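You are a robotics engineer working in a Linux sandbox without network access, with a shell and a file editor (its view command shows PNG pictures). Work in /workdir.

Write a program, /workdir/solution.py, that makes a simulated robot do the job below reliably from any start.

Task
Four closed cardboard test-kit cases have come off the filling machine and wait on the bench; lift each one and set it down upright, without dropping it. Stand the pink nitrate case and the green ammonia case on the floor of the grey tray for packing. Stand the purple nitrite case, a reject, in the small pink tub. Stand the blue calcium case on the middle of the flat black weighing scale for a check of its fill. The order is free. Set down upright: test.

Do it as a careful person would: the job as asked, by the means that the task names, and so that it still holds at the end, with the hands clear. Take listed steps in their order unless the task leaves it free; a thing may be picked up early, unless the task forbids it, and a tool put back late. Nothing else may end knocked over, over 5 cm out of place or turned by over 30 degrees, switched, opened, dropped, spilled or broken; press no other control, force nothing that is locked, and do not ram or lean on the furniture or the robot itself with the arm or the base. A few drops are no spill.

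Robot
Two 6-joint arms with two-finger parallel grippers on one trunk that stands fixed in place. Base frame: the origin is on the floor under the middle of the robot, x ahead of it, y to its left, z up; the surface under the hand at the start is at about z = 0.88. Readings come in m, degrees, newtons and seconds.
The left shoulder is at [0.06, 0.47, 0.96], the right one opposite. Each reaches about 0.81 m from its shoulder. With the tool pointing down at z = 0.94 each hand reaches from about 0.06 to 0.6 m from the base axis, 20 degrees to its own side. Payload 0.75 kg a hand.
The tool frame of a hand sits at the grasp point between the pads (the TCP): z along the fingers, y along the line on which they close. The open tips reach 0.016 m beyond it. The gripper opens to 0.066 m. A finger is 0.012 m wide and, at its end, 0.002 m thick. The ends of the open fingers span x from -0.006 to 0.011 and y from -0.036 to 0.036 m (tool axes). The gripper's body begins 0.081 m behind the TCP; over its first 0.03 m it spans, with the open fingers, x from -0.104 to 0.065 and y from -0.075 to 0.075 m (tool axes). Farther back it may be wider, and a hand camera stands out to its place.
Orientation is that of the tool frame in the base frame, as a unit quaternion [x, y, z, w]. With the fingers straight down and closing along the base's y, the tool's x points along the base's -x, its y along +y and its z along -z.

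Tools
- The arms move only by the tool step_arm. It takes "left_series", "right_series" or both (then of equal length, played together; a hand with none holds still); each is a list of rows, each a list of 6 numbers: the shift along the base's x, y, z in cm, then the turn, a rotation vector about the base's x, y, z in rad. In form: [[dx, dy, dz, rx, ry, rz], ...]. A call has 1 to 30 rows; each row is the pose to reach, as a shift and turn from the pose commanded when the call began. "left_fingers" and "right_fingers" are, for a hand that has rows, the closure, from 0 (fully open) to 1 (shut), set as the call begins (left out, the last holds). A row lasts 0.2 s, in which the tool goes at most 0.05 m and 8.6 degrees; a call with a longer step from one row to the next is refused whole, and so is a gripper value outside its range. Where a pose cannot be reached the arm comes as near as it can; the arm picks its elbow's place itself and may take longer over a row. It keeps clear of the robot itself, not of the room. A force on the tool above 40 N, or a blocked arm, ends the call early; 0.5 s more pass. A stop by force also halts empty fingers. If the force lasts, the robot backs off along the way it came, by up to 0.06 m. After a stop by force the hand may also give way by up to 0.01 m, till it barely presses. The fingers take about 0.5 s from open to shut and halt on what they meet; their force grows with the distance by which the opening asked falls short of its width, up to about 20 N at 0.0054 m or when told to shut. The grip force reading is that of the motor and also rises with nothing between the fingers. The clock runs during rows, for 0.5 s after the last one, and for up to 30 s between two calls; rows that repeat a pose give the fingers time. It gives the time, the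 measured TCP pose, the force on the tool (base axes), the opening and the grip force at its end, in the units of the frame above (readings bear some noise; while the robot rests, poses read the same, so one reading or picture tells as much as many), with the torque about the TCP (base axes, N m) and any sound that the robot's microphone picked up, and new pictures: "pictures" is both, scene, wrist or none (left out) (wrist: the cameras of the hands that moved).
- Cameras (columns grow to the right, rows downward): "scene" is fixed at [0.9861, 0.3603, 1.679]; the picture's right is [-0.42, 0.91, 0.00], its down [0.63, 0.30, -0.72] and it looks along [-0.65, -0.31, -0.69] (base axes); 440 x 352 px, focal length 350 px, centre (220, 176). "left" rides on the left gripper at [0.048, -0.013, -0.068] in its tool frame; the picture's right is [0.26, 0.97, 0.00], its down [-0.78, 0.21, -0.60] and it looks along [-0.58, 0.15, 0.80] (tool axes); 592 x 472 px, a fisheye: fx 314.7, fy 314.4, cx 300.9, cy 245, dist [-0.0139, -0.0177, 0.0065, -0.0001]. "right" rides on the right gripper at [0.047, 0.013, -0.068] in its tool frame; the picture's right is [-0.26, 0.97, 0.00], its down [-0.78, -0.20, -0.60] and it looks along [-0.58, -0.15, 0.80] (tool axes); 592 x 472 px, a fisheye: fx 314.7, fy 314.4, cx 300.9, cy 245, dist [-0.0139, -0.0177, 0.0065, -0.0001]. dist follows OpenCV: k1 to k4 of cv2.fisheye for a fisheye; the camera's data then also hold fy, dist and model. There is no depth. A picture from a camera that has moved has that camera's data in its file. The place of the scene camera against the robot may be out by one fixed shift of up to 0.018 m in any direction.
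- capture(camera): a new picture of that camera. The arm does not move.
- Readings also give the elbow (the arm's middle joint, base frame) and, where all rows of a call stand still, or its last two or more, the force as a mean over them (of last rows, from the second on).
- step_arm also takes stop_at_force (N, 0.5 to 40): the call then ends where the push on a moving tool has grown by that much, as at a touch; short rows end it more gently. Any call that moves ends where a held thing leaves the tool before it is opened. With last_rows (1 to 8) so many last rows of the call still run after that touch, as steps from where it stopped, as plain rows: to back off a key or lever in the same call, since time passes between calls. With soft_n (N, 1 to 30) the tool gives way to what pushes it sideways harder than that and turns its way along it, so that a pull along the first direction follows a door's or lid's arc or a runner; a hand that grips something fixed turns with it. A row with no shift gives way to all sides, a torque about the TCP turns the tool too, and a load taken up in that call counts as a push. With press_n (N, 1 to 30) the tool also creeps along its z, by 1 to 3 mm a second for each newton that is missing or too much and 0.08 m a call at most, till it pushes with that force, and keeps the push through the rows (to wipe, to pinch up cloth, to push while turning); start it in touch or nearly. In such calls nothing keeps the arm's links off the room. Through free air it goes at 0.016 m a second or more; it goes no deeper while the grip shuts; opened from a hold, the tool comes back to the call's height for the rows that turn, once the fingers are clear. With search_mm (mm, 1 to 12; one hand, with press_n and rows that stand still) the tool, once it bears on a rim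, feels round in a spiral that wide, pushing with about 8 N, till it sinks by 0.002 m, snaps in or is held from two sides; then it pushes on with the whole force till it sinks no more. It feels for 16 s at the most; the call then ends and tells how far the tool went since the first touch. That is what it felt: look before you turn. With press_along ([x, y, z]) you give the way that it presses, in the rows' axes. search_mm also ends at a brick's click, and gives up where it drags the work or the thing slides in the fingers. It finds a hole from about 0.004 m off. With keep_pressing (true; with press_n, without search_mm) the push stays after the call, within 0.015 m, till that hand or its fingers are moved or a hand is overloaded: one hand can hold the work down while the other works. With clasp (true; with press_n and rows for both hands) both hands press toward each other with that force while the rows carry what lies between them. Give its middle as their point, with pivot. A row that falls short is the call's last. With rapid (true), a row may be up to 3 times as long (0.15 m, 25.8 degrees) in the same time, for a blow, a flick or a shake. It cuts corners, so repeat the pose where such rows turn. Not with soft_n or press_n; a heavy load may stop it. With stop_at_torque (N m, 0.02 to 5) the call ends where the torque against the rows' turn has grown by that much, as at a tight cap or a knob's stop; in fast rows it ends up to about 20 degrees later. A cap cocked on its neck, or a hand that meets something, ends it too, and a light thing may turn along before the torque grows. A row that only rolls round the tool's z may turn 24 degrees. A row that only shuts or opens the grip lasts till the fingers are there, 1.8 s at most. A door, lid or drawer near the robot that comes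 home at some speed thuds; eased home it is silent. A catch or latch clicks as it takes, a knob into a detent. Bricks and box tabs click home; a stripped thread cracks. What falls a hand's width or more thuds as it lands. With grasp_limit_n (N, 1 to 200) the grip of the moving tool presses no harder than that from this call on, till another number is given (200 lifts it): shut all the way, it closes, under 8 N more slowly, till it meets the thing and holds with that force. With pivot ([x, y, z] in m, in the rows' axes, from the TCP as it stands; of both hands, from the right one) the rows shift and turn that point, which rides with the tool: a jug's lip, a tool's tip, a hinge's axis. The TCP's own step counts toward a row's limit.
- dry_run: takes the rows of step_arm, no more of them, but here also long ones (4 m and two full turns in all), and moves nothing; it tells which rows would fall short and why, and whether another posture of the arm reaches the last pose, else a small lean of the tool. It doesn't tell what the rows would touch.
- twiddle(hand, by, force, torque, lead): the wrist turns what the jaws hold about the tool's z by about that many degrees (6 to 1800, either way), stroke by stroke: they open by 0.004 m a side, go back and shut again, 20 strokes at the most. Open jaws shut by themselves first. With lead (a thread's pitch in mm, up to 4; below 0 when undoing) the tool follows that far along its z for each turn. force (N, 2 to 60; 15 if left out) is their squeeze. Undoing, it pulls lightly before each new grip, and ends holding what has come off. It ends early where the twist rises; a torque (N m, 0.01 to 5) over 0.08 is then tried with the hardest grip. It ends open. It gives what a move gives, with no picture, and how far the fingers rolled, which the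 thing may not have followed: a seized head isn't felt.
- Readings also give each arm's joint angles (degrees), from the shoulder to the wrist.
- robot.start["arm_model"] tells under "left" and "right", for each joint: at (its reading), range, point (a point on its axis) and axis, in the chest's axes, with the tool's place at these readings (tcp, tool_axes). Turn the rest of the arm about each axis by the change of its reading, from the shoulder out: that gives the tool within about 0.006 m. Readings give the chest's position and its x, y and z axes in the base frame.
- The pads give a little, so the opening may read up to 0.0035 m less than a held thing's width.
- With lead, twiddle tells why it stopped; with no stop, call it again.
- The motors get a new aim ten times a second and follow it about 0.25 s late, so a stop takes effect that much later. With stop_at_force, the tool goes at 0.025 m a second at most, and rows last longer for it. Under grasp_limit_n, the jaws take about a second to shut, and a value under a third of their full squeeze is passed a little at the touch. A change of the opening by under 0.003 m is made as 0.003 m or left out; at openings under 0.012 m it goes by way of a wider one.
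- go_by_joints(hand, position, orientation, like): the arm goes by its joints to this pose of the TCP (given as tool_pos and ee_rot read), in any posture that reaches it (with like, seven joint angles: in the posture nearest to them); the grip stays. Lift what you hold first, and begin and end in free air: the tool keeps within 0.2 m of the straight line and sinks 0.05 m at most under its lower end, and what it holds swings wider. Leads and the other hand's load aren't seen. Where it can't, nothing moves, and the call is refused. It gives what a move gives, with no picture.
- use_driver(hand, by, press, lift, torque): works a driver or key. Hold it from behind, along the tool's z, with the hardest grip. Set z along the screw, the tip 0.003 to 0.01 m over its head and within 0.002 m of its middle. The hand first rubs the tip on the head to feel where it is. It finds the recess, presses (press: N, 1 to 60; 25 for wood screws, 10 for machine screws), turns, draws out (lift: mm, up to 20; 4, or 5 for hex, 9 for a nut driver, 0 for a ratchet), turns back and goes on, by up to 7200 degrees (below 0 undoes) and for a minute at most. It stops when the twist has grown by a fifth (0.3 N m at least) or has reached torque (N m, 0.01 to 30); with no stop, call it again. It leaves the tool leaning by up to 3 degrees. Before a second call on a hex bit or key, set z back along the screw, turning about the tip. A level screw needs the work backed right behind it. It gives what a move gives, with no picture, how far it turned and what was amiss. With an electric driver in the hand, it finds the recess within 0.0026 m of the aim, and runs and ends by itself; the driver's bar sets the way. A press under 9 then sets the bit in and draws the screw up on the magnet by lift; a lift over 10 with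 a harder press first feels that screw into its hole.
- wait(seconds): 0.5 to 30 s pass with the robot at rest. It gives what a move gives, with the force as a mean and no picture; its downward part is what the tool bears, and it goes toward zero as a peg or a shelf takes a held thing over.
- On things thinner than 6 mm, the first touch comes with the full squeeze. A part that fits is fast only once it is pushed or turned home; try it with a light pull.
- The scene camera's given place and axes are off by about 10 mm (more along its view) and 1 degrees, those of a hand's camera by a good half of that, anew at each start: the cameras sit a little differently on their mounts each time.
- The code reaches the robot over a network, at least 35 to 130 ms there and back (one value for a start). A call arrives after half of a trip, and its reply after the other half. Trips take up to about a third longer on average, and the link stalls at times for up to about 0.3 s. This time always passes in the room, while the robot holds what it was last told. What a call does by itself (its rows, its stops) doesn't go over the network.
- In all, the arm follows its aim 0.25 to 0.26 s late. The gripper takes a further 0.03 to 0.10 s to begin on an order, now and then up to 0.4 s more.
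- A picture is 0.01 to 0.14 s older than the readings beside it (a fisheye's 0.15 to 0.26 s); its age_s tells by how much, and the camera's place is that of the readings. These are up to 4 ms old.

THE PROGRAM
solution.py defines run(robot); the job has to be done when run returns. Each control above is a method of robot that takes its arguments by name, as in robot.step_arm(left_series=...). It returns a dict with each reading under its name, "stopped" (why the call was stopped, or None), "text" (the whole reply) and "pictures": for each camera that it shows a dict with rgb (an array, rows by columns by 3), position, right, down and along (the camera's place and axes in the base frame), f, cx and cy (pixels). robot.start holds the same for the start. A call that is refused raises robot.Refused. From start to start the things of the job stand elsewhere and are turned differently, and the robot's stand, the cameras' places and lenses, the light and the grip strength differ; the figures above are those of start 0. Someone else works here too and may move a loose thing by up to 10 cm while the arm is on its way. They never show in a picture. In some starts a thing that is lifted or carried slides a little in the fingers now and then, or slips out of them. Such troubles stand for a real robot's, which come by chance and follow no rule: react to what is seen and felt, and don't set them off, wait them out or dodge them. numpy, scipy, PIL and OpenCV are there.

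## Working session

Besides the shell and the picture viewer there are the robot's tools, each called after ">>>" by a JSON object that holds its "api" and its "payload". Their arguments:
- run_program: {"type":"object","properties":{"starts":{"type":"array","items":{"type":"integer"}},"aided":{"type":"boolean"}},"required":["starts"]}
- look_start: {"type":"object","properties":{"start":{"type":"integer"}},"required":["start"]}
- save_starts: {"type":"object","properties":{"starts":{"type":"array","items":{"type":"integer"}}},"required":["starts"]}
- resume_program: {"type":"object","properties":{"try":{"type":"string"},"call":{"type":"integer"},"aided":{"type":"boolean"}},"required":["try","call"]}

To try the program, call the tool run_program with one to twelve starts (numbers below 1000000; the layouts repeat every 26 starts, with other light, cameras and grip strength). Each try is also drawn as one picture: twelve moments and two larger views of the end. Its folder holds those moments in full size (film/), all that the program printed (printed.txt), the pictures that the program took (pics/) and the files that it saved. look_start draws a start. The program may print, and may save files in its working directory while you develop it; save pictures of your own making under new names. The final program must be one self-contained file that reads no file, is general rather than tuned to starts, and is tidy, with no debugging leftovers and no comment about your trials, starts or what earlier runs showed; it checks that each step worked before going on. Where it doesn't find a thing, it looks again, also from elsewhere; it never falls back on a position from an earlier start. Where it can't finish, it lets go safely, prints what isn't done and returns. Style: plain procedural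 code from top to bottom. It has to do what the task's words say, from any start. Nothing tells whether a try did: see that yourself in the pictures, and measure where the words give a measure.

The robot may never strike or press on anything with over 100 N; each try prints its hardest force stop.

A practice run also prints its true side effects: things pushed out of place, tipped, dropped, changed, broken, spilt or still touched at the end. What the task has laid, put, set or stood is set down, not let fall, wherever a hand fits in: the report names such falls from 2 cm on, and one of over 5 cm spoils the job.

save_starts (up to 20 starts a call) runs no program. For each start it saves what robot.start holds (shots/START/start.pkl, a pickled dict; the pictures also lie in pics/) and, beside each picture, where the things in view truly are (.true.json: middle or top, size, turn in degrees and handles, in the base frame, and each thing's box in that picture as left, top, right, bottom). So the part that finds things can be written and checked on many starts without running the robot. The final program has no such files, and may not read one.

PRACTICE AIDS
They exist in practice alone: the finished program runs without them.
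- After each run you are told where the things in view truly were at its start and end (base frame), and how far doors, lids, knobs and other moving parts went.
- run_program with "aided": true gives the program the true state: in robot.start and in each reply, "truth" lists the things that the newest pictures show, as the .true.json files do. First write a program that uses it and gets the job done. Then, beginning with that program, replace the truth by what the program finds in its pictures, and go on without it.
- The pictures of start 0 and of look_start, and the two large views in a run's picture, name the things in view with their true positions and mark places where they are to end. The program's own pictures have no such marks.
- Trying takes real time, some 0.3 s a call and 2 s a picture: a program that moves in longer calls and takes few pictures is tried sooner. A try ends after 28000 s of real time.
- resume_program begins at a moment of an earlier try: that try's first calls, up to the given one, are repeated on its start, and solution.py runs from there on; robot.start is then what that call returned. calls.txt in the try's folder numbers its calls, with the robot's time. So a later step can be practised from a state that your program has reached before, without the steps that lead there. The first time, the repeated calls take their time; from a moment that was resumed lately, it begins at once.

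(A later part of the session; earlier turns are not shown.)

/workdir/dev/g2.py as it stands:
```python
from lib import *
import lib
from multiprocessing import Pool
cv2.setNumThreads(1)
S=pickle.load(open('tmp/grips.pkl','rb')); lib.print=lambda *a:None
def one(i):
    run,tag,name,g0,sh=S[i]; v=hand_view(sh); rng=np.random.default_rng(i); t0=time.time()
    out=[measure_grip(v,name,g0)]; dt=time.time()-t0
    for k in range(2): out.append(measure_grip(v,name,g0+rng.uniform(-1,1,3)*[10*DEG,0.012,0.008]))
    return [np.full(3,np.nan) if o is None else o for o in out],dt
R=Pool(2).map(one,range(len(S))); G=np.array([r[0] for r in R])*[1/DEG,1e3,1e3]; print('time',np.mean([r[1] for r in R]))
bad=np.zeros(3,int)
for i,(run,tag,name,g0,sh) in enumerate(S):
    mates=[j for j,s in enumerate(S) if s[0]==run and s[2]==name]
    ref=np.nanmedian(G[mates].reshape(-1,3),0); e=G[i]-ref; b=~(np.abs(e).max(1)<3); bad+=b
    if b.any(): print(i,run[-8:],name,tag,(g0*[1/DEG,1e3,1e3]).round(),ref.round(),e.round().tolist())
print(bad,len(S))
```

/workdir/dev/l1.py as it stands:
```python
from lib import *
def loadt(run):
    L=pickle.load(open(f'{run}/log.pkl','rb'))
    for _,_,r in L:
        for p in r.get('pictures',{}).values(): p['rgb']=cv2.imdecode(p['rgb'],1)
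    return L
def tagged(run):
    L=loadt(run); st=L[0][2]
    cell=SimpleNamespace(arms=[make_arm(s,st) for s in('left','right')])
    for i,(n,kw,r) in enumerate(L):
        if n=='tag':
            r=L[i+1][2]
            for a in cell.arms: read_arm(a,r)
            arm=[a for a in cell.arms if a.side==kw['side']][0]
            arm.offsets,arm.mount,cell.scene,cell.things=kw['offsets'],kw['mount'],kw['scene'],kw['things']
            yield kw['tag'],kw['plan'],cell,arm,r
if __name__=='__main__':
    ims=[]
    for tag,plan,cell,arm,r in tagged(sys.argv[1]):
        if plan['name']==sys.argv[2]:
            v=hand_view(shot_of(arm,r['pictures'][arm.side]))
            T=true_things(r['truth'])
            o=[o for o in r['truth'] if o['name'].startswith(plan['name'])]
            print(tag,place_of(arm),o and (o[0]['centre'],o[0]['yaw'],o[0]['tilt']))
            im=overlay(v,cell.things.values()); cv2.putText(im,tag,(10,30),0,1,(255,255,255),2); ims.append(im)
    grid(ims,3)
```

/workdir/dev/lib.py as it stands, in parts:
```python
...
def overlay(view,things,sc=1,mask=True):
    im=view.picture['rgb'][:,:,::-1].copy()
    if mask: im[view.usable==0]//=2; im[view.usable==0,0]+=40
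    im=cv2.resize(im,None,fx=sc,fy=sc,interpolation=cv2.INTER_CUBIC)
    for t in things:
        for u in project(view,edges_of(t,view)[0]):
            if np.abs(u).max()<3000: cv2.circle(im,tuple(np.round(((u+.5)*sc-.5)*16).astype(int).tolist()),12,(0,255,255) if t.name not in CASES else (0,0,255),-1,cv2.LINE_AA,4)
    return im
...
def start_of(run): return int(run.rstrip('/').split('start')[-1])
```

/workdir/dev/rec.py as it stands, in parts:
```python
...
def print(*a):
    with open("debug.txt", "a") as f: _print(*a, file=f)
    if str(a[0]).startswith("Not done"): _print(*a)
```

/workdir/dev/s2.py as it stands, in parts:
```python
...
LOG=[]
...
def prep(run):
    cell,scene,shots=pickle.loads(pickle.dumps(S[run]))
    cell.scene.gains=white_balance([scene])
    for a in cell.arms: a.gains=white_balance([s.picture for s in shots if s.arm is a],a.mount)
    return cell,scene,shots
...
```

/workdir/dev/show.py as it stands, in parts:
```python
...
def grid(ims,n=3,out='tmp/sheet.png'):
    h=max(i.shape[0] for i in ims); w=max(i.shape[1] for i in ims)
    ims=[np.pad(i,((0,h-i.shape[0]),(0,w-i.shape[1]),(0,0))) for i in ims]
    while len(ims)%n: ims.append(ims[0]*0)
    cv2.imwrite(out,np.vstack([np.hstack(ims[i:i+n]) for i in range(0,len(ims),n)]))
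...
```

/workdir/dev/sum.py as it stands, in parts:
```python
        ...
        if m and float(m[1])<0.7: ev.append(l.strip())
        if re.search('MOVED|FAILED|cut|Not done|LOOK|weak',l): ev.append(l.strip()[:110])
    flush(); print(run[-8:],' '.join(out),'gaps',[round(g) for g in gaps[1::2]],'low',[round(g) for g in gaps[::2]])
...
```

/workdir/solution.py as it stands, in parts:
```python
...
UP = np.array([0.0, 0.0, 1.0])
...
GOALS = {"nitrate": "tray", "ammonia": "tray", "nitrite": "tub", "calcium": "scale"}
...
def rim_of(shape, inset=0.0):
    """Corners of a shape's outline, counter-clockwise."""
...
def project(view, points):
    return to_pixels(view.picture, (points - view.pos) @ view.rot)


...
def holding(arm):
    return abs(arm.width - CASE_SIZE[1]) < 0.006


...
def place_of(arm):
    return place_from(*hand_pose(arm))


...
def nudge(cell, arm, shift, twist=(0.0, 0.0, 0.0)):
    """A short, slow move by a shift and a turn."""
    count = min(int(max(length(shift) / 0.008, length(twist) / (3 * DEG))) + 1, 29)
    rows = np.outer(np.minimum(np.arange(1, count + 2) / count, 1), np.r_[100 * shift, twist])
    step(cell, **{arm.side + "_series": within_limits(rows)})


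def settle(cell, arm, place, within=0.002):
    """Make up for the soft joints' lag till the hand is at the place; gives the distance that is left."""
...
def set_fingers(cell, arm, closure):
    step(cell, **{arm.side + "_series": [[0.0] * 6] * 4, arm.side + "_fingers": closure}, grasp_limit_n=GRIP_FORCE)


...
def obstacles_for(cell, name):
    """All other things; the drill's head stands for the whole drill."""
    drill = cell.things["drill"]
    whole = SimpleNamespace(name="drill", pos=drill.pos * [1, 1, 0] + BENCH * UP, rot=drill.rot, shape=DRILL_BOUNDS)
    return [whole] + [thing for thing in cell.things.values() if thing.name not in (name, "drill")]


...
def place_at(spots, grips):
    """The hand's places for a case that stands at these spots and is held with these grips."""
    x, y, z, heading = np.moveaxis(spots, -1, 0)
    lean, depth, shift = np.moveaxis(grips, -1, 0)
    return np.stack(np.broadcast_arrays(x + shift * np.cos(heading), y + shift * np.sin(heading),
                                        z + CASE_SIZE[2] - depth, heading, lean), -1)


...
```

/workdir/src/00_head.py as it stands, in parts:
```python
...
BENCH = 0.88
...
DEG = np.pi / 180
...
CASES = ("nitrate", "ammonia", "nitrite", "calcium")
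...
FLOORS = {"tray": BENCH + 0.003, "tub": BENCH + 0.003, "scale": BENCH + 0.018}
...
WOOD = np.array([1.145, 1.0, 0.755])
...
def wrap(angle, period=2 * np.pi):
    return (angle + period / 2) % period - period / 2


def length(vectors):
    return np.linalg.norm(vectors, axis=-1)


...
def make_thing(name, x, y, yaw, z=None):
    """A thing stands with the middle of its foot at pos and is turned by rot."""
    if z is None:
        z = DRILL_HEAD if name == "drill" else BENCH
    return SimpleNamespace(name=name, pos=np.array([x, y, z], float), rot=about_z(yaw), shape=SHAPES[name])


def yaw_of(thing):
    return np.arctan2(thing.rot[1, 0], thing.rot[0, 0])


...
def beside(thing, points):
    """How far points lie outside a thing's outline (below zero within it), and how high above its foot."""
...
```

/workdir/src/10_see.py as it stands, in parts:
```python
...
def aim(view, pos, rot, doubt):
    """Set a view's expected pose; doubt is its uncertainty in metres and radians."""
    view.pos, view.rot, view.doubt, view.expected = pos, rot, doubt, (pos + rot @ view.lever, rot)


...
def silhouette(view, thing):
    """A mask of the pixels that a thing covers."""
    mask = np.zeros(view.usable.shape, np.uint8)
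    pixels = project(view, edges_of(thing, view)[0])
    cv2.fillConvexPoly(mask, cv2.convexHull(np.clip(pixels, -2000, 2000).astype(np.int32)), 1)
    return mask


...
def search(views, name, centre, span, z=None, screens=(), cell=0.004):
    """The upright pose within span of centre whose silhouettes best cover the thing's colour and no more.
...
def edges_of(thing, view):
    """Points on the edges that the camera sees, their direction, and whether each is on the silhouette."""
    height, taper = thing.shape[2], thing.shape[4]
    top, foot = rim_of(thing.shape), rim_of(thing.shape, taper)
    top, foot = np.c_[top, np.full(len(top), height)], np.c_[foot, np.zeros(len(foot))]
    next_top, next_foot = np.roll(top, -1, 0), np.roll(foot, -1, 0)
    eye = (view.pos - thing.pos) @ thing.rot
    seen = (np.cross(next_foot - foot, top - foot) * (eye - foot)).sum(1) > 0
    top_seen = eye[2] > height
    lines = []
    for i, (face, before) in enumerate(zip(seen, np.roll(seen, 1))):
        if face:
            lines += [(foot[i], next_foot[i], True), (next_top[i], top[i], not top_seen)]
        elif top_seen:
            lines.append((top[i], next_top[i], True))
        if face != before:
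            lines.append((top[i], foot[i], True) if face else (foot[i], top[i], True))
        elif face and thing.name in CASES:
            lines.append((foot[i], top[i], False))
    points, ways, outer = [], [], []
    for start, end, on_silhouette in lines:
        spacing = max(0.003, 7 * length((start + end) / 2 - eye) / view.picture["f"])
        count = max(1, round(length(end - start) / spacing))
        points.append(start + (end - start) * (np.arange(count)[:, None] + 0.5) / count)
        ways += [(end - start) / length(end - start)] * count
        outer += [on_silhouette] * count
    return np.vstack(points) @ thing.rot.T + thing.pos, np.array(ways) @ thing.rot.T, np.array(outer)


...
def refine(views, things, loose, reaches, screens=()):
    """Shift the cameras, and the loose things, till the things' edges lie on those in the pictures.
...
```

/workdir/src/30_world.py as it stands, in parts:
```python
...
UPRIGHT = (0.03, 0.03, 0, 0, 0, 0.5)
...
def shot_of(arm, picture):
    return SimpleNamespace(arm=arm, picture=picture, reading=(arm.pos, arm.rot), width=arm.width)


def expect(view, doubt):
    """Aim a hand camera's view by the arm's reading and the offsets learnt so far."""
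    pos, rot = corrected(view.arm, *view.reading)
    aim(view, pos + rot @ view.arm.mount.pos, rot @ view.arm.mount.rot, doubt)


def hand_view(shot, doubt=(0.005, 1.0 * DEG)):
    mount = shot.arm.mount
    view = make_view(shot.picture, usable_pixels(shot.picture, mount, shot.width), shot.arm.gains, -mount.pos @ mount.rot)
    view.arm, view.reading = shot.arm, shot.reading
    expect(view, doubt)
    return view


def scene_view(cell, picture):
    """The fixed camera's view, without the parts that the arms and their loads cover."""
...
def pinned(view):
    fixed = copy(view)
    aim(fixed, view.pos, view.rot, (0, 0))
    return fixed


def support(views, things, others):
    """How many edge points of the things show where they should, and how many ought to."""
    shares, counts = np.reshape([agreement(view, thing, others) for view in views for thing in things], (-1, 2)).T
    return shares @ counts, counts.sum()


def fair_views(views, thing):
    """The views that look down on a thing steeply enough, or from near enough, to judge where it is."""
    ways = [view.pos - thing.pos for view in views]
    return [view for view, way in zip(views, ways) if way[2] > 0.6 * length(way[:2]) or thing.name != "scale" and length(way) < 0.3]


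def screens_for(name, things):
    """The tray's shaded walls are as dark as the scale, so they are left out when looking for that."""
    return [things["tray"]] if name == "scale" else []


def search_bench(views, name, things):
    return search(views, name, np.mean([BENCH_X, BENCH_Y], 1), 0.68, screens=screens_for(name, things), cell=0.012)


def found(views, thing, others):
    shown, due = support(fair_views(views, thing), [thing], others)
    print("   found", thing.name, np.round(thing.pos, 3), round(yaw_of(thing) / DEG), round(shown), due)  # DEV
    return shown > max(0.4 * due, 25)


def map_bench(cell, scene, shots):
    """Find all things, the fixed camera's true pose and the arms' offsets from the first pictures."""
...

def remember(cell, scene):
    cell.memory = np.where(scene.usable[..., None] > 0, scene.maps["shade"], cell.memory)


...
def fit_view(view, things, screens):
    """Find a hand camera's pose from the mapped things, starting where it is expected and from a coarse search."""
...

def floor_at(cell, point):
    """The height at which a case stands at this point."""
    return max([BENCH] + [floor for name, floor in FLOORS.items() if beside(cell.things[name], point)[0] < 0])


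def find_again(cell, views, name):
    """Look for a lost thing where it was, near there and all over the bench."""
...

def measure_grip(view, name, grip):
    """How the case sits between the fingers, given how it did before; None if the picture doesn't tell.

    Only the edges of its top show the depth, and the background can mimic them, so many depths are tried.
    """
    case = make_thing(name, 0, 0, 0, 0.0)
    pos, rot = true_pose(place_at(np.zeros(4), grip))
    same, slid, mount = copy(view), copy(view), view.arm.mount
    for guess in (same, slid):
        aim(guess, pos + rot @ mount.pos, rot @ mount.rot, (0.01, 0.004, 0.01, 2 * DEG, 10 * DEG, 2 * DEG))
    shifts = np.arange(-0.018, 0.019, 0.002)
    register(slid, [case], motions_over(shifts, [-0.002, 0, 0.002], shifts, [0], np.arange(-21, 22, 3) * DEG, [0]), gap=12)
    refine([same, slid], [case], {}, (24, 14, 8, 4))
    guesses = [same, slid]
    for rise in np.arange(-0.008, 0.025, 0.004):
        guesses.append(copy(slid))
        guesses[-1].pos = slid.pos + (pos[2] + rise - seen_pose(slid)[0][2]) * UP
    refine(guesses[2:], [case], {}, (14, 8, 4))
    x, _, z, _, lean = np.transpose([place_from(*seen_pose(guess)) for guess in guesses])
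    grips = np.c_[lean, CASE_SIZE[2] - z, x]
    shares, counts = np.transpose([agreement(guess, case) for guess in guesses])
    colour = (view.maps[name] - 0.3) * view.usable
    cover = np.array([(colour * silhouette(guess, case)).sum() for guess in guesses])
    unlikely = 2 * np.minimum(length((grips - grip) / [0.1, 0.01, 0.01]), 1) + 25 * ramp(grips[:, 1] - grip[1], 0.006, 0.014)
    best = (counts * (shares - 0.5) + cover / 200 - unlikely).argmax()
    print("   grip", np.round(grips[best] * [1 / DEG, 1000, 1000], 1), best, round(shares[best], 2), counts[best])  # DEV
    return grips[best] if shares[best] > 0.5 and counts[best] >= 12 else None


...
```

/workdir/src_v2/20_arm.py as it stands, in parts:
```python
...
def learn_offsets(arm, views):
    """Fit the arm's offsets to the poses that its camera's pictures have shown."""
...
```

```bash
cd /workdir; python3 - <<'EOF'
p='src/10_see.py'; s=open(p).read()
s=s.replace('''    """Points on the edges that the camera sees, their direction, and whether each is on the silhouette."""''',
'''    """Points on the edges that the camera sees, their direction, and whether the thing's colour ends at each.

    That is so on the silhouette, except down the tray's sides, which take on the colour of the wood.
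    """''')
s=s.replace('''    top_seen = eye[2] > height
''','''    top_seen, distinct = eye[2] > height, thing.name != "tray"
''')
s=s.replace("lines += [(foot[i], next_foot[i], True),","lines += [(foot[i], next_foot[i], distinct),")
s=s.replace("lines.append((top[i], foot[i], True) if face else (foot[i], top[i], True))","lines.append((top[i], foot[i], distinct) if face else (foot[i], top[i], distinct))")
open(p,'w').write(s)
EOF
time python3 dev/s2.py
```

```text
t116 [0. 3. 6. 2. 0. 4. 6.] [-0.  0. -0.  1.  0.  0.  3.] [0.75 0.78 0.72 0.78 0.82 0.78 0.65] [-4. -3.] set()
t117 [0. 2. 7. 1. 1. 2. 1.] [-0.  1. -1. -1.  0.  1.  0.] [0.75 0.78 0.69 0.79 0.89 0.8  0.83] [-1. -2.] set()
t121 [1. 5. 7. 2. 4. 6. 1.] [ 0. -1.  2.  1. -0.  1.  1.] [0.67 0.75 0.76 0.85 0.78 0.74 0.83] [ 3. -4.] set()
t125 [0. 3. 4. 2. 1. 2. 5.] [ 0.  0.  0. -1. -0.  0.  0.] [0.73 0.83 0.82 0.75 0.85 0.83 0.72] [2. 2.] set()
t128 [0. 4. 1. 1. 3. 6. 1.] [ 0.  1.  1. -0.  1.  0.  0.] [0.71 0.8  0.78 0.83 0.79 0.75 0.92] [ 1. -4.] set()
t130 [1. 2. 5. 2. 0. 3. 3.] [-0.  0. -1. -1. -0. -0. -0.] [0.74 0.75 0.8  0.77 0.79 0.85 0.75] [-2. -0.] set()
mean err [0.6 2.  3.3 1.5 0.8 3.  2.5] yaw [0.2 0.4 0.4 0.5 0.4 0.5 0.7] sup [0.73 0.79 0.78 0.82 0.83 0.79 0.81] min [0.64 0.72 0.69 0.75 0.78 0.74 0.65] t 9.9
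real	2m1.753s
user	3m56.477s
sys	0m1.439s
```

```bash
cd /workdir; cat dev/g1.py; cat > dev/s3.py <<'EOF'
from s2 import *
def two(run):
    LOG.clear(); cell,scene,shots=prep(run)
    map_bench(cell,scene_view(cell,scene),shots); things=[t for n,t in cell.things.items() if n!='drill']
    views=[hand_view(s) for s in shots[2:]]
    for v in views: fit_view(v,things,[cell.things['drill']])
    views=[pinned(v) for v in views+[cell.scene]]; rng=np.random.default_rng(start_of(run)); out=[]
    for t in things:
        a=rng.uniform(0,6.3); d=rng.uniform(.03,.1)
        cell.things[t.name]=make_thing(t.name,t.pos[0]+d*np.cos(a),t.pos[1]+d*np.sin(a),yaw_of(t)+rng.uniform(-.5,.5)); cell.lost={t.name}
        t0=time.time(); find_again(cell,views,t.name); n=cell.things[t.name]
        out.append((t.name,1000*length(n.pos-t.pos),wrap(yaw_of(n)-yaw_of(t),np.pi)/DEG,bool(cell.lost),LOG[-1][4]/max(LOG[-1][5],1),time.time()-t0)); cell.things[t.name]=t; cell.lost=set()
    return run,out
if __name__=='__main__':
    R=Pool(2).map(two,[r for r in S if len(sys.argv)<2 or r.split('start')[-1] in sys.argv[1:]])
    for run,out in R:
        for o in out:
            if o[1]>3 or abs(o[2])>2 or o[3] or o[4]<0.55: print(run[-4:],o[0],np.round(o[1:],2))
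    print('time',np.mean([o[5] for _,out in R for o in out]))
EOF
time python3 dev/s3.py
```

```text
from l1 import *
import lib
S=[]
for run in sorted(glob.glob('runs/00[67]_*')):
    for tag,plan,cell,arm,r in tagged(run):
        if tag in('lifted','hover','low') and holding(arm):
            sh=shot_of(SimpleNamespace(**vars(arm)),r['pictures'][arm.side])
            S.append((run,tag,plan['name'],plan['grip'],sh))
pickle.dump(S,open('tmp/grips.pkl','wb')); print(len(S))
t134 tray [30.92  0.02  0.    0.45  1.7 ]
time 1.3196781916277749
real	4m22.925s
user	8m35.246s
sys	0m2.026s
```

```bash
cd /workdir; cat > dev/g1.py <<'EOF'
from l1 import *
from s2 import prep,S
out=[]
for run in S:
    c0,_,_=prep(run); gains={a.side:a.gains for a in c0.arms}
    for tag,plan,cell,arm,r in tagged(run):
        if tag in('lifted','hover','low','load') and arm.side in r.get('pictures',{}):
            a=copy(arm); a.gains=gains[a.side]; a.sightings=[]
            out.append((run,tag,plan['name'],plan['grip'],shot_of(a,r['pictures'][arm.side])))
pickle.dump(out,open('tmp/grips.pkl','wb')); print(len(out))
EOF
python3 dev/g1.py && time python3 dev/g2.py
```

```text
297
time 0.6201076451375428
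29 start112 calcium low [60. 28.  0.] [60. 32.  1.] [[0.0, 0.0, 0.0], [-0.0, 0.0, 0.0], [0.0, -3.0, 0.0]]
53 start114 nitrite low [20. 28.  0.] [20. 29.  1.] [[0.0, 0.0, 0.0], [-4.0, -2.0, -0.0], [-0.0, -0.0, 0.0]]
75 start116 calcium low [55. 28.  0.] [55. 29.  1.] [[-0.0, 0.0, 0.0], [-1.0, -10.0, 0.0], [-0.0, 0.0, 0.0]]
148 start122 calcium load [ 45.  28. -22.] [55. 28.  1.] [[-10.0, 0.0, -22.0], [-10.0, -0.0, -22.0], [-10.0, -0.0, -22.0]]
149 start122 calcium load [ 43.  28. -22.] [55. 28.  1.] [[-10.0, -1.0, -22.0], [-10.0, -0.0, -22.0], [-10.0, -1.0, -23.0]]
150 start122 calcium load [ 45.  28. -22.] [55. 28.  1.] [[-10.0, -1.0, -22.0], [-11.0, -0.0, -22.0], [-10.0, -0.0, -22.0]]
152 start122 calcium load [53. 12. -0.] [55. 28.  1.] [[-0.0, 0.0, 0.0], [-0.0, -19.0, 0.0], [-0.0, 0.0, 0.0]]
154 start122 calcium load [60. 28.  0.] [55. 28.  1.] [[5.0, 2.0, 0.0], [5.0, 2.0, -0.0], [5.0, 2.0, -0.0]]
155 start122 calcium load [60. 12.  0.] [55. 28.  1.] [[5.0, -1.0, -0.0], [5.0, -1.0, -0.0], [5.0, -4.0, 0.0]]
156 start122 calcium load [60. 10.  1.] [55. 28.  1.] [[5.0, 2.0, 0.0], [nan, nan, nan], [5.0, -25.0, 0.0]]
157 start122 calcium load [60. 28.  1.] [55. 28.  1.] [[5.0, 2.0, 0.0], [5.0, 2.0, -0.0], [5.0, 2.0, 0.0]]
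158 start122 calcium load [58.  9.  1.] [55. 28.  1.] [[5.0, -2.0, 0.0], [5.0, -4.0, -0.0], [5.0, -4.0, -0.0]]
161 start122 nitrate load [20. 29. -0.] [20. 29. -0.] [[-0.0, 0.0, 0.0], [-0.0, -0.0, 0.0], [-5.0, -3.0, -1.0]]
221 start127 nitrite load [20. 30.  2.] [20. 30.  2.] [[-1.0, -0.0, 0.0], [-0.0, -8.0, 0.0], [-0.0, -9.0, 0.0]]
239 start129 nitrate load [20. 29.  0.] [20. 29.  0.] [[0.0, 0.0, 0.0], [-9.0, -5.0, -1.0], [0.0, 14.0, 0.0]]
[ 8 13 12] 297
real	4m44.727s
user	7m48.466s
sys	1m13.028s
```

```bash
cd /workdir; cat > dev/s4.py <<'EOF'
from s2 import *
run='runs/008_start134'
cell,scene,shots=prep(run)
map_bench(cell,scene_view(cell,scene),shots); things=[t for n,t in cell.things.items() if n!='drill']
views=[hand_view(s) for s in shots[2:]]
for v in views: fit_view(v,things,[cell.things['drill']])
views=[pinned(v) for v in views+[cell.scene]]
t=cell.things['tray']; g=search(views,'tray',t.pos[:2],0.04); print(t.pos,g.pos)
others=[x for x in cell.things.values() if x is not t]
h=copy(g); refine(views,[h],{'tray':UPRIGHT},(24,14,8,4),others); print(h.pos,support(views,[h],others),support(views,[t],others))
h=copy(g); refine(views,[h],{'tray':UPRIGHT},(36,24,14,8,4),others); print(h.pos)
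for v in views: print(search([v],'tray',t.pos[:2],0.04).pos-t.pos)
grid([cv2.resize(overlay(v,[g],mask=False),(474,378)) for v in views],4)
EOF
python3 dev/s4.py
```

```text
[0.366 0.05  0.88 ] [0.326 0.05  0.88 ]
[0.335 0.051 0.88 ] (np.float64(358.8737959563732), np.float64(798.0)) (np.float64(604.7955197095871), np.float64(817.0))
[0.366 0.05  0.88 ]
[-0.023 -0.032 -0.   ]
[-0.004  0.039 -0.   ]
[ 0.02  -0.008 -0.   ]
[ 0.024  0.032 -0.   ]
[-0.012 -0.004 -0.   ]
[-0.02   0.032 -0.   ]
[ 0.004 -0.004 -0.   ]
[ 0.    0.04 -0.  ]
[-0.036 -0.016 -0.   ]
[-0.029  0.027 -0.   ]
[-0.028 -0.004 -0.   ]
```

View /workdir/tmp/sheet.png

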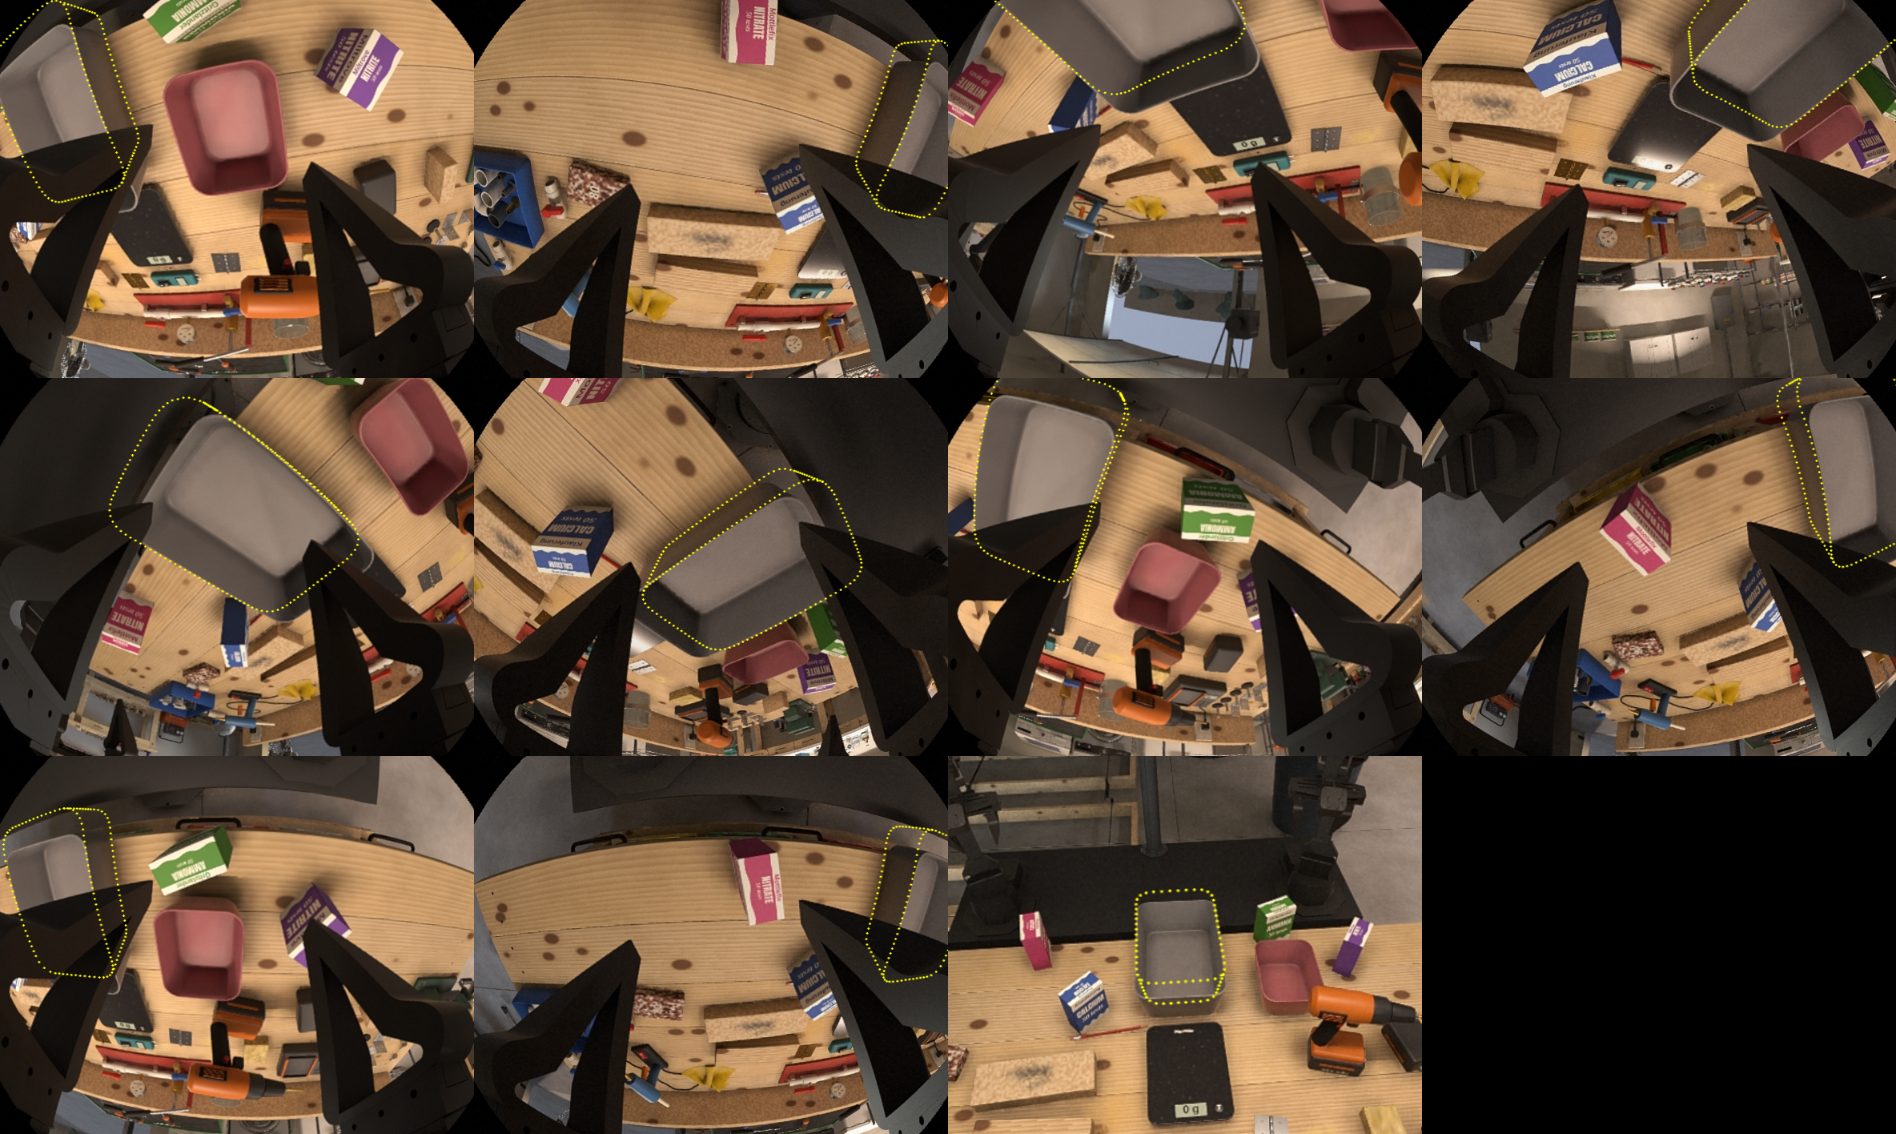

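```bash
cd /workdir; python3 - <<'EOF'
p='src/30_world.py'; s=open(p).read()
old=s[s.index('def found(views'):s.index('def remember(')]
new='''def shows(views, thing, others, share):
    """Whether that share of a thing's edges shows where it should."""
    shown, due = support(fair_views(views, thing), [thing], others)
    print("   found", thing.name, np.round(thing.pos, 3), round(yaw_of(thing) / DEG), round(shown), due)  # DEV
    return shown > max(share * due, 25)


def floor_at(cell, point):
    """The height at which a case stands at this point."""
    return max([BENCH] + [floor for name, floor in FLOORS.items() if beside(cell.things[name], point)[0] < 0])


def find_again(cell, views, name):
    """Look for a lost thing where it was, near there and all over the bench, and keep the pose whose edges show best."""
    old, screens = cell.things[name], screens_for(name, cell.things)
    others = [thing for thing in cell.things.values() if thing.name not in cell.lost]
    guesses = [copy(old)]
    for rough in (search(views, name, old.pos[:2], 0.16, screens=screens, cell=0.008), search_bench(views, name, cell.things)):
        near = search(views, name, rough.pos[:2], 0.04, floor_at(cell, rough.pos) if name in CASES else None, screens)
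        for way in ((0, 0, 0), (1, 0, 0), (-1, 0, 0), (0, 1, 0), (0, -1, 0)):
            guesses.append(copy(near))
            guesses[-1].pos = near.pos + near.rot @ np.multiply(way, near.shape[:3]) / 10
    for guess in guesses:
        refine(views, [guess], {name: UPRIGHT}, (24, 14, 8, 4), others)
    new = max(guesses, key=lambda guess: np.dot(support(views, [guess], others), (1, -0.3)))
    if shows(views, new, others, 0.4):
        cell.things[name] = new
        cell.lost.discard(name)
        if length(new.pos - old.pos) < 0.01:
            cell.vouched.add(name)


def map_bench(cell, scene, shots):
    """Find all things, the fixed camera's true pose and the arms' offsets from the first pictures."""
    hands = [hand_view(shot) for shot in shots]
    views, things, names = [scene, *hands], cell.things, (*FLOORS, *CASES)
    for name in names:
        things[name] = search_bench(views, name, things)
    for doubt, reaches in ((3.0, (36, 24, 14)), (1.5, (30, 24, 14, 8, 4)), (1.0, (14, 8, 4, 4))):
        for view in hands:
            expect(view, (0.003, doubt * DEG))
        if doubt > 1:
            for name in names:
                things[name] = search(views, name, things[name].pos[:2], 0.04, screens=screens_for(name, things))
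        fitted = list(things.values())
        refine(views, fitted, dict.fromkeys(names, UPRIGHT), reaches)
        for arm in cell.arms:
            arm.sightings = []
            own = [view for view in hands if view.arm is arm]
            learn_offsets(arm, [view for view in own if support([view], fitted, fitted)[0] > 45] or own)
    views = [pinned(view) for view in views]
    things["drill"] = search(views, "drill", search_bench(views, "drill", things).pos[:2], 0.04)
    cell.lost = {name for name in names if not shows(views, things[name], fitted, 0.6)}
    for name in names:
        if name in cell.lost:
            find_again(cell, views, name)
    cell.homes = [things[name].pos for name in CASES if name not in cell.lost]
    cell.scene = scene
    aim(scene, scene.pos, scene.rot, (0.001, 0.1 * DEG))


'''
s=s.replace(old,new)
i=s.rindex('def floor_at'); j=s.index('def measure_grip')
s=s[:i]+s[j:]
s=s.replace('''def hand_view(shot, doubt=(0.005, 1.0 * DEG)):''','def hand_view(shot):').replace('    expect(view, doubt)\n    return view','    expect(view, (0.005, 1.0 * DEG))\n    return view')
open(p,'w').write(s)
EOF
python3 dev/s3.py 134 114 122; python3 dev/s2.py
```

```text
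time 2.3964854649135043
t116 [0. 3. 6. 2. 0. 4. 6.] [-0.  0. -0.  1.  0.  0.  3.] [0.75 0.78 0.72 0.78 0.82 0.78 0.65] [-4. -3.] set()
t117 [0. 2. 7. 1. 1. 2. 1.] [-0.  1. -1. -1.  0.  1.  0.] [0.75 0.78 0.69 0.79 0.89 0.8  0.83] [-1. -2.] set()
t121 [1. 5. 7. 2. 4. 6. 1.] [ 0. -1.  2.  1. -0.  1.  1.] [0.67 0.75 0.76 0.85 0.78 0.74 0.83] [ 3. -4.] set()
t125 [0. 3. 4. 2. 1. 2. 5.] [ 0.  0.  0. -1. -0.  0.  0.] [0.73 0.83 0.82 0.75 0.85 0.83 0.72] [2. 2.] set()
t128 [0. 4. 1. 1. 3. 6. 1.] [ 0.  1.  1. -0.  1.  0.  0.] [0.71 0.8  0.78 0.83 0.79 0.75 0.92] [ 1. -4.] set()
t130 [1. 2. 5. 2. 0. 3. 3.] [-0.  0. -1. -1. -0. -0. -0.] [0.74 0.75 0.8  0.77 0.79 0.85 0.75] [-2. -0.] set()
mean err [0.6 2.  3.3 1.5 0.8 3.  2.5] yaw [0.2 0.4 0.4 0.5 0.4 0.5 0.7] sup [0.73 0.79 0.78 0.82 0.83 0.79 0.81] min [0.64 0.72 0.69 0.75 0.78 0.74 0.65] t 10.3
```

```bash
cd /workdir; cat > dev/fault.py <<'EOF'


# ---- development fault injection
F = SimpleNamespace(rng=None, todo=None, now=None, loads=0)
KINDS = ["case", "goal_before", "goal_carry", "goal_low", "slip_low", "slip_set", "slide", "other"]
def stale(cell, name):
    """Make the map as if the thing had stood elsewhere and has just been moved to where it is."""
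    t = cell.things[name]
    riders = [c for c in CASES if name in FLOORS and beside(t, cell.things[c].pos)[0] < 0]
    for _ in range(500):
        a, d = F.rng.uniform(0, 6.3), F.rng.uniform(0.02, 0.1)
        shift = np.array([d * np.cos(a), d * np.sin(a), 0])
        g = make_thing(name, *(t.pos + shift)[:2], yaw_of(t) + F.rng.uniform(-.3, .3) * (not riders), t.pos[2])
        rim = np.c_[rim_of(g.shape), np.zeros(len(rim_of(g.shape)))]
        rim = np.linspace(rim, np.roll(rim, -1, 0), 5).reshape(-1, 3) @ g.rot.T + g.pos
        if rim[:, 0].min() > 0.22 and (name != "scale" or shift[0] < 0.01) and all(beside(o, rim)[0].min() > 0.015 for o in obstacles_for(cell, name) if o.name not in riders):
            break
    else:
        print("  FAULT none for", name); return
    for n, new in [(name, g)] + [(c, make_thing(c, *(cell.things[c].pos + shift)[:2], yaw_of(cell.things[c]), cell.things[c].pos[2])) for c in riders]:
        old = cell.things[n]
        du = project(cell.scene, new.pos + 0.05 * UP) - project(cell.scene, old.pos + 0.05 * UP)
        moved = cv2.warpAffine(cell.memory, np.array([[1, 0, du[0]], [0, 1, du[1]]]), cell.memory.shape[1::-1], flags=cv2.INTER_NEAREST)
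        mask = cv2.dilate(silhouette(cell.scene, new), np.ones((9, 9))) > 0
        cell.memory[silhouette(cell.scene, old) > 0] = np.sqrt(WOOD)
        cell.memory[mask] = moved[mask]
        cell.things[n] = new
    print("  FAULT stale", name, np.round(shift, 3), "true", np.round(t.pos, 3), riders)
def drop(cell, arm):
    print("  FAULT slip at", np.round(place_of(arm), 3))
    set_fingers(cell, arm, 0.0)
    nudge(cell, arm, 0.075 * UP)
    set_fingers(cell, arm, 1.0)
_next_plan, _check_load, _take, _lower = next_plan, check_load, take, lower
def next_plan(cell):
    if F.rng is None:
        F.rng = np.random.default_rng(int(cell.robot.start["pictures"]["scene"]["rgb"].sum()))
        F.todo = dict(zip(CASES, F.rng.permutation(KINDS)))
    plan = _next_plan(cell)
    if plan is None:
        return None
    F.now, F.loads = F.todo.pop(plan.name, None), 0
    print("  FAULT kind", F.now)
    if F.now in ("case", "goal_before", "other"):
        name = {"case": plan.name, "goal_before": GOALS[plan.name]}.get(F.now) or F.rng.choice([n for n in (*CASES, *FLOORS) if n != plan.name and n != GOALS[plan.name]])
        stale(cell, str(name))
        again = _next_plan(cell)
        plan = again or plan
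    return plan
def take(cell, plan):
    ok = _take(cell, plan)
    if ok and F.now == "slip_low":
        F.now = None
        drop(cell, plan.arm)
        return holding(plan.arm)
    return ok
def check_load(cell, plan):
    ok = _check_load(cell, plan)
    F.loads += 1
    arm = plan.arm
    if ok and F.now == "goal_carry" and F.loads == 1:
        stale(cell, GOALS[plan.name])
    if ok and F.now == "goal_low" and F.loads == 2:
        stale(cell, GOALS[plan.name])
    if ok and F.now == "slide" and F.loads == 1:
        print("  FAULT slide")
        here = place_of(arm)
        settle(cell, arm, place_at(plan.start, plan.grip) + [0, 0, 0.002, 0, 0])
        set_fingers(cell, arm, 0.1)
        settle(cell, arm, place_at(plan.start, plan.grip) + [0, 0, F.rng.uniform(0.005, 0.014), 0, F.rng.uniform(-10, 10) * DEG])
        set_fingers(cell, arm, 1.0)
        nudge(cell, arm, 0.03 * UP)
    if ok and F.now == "slip_set" and F.loads == 3:
        F.now = None
        drop(cell, arm)
    return ok
EOF
cat > build.sh <<'EOF'
#!/bin/sh
cd /workdir
case "$1" in
final) cat src/*.py | grep -v '# DEV' > solution.py;;
fault) cat src/*.py dev/rec.py dev/fault.py > solution.py;;
*) cat src/*.py dev/rec.py > solution.py;;
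esac
python3 -m py_compile solution.py && wc -l solution.py
EOF
sed -i "s/MOVED|FAILED|cut|Not done|LOOK|weak/MOVED|FAILED|cut|Not done|LOOK|weak|FAULT/" dev/sum.py; ./build.sh fault
```

```text
1439 solution.py
```

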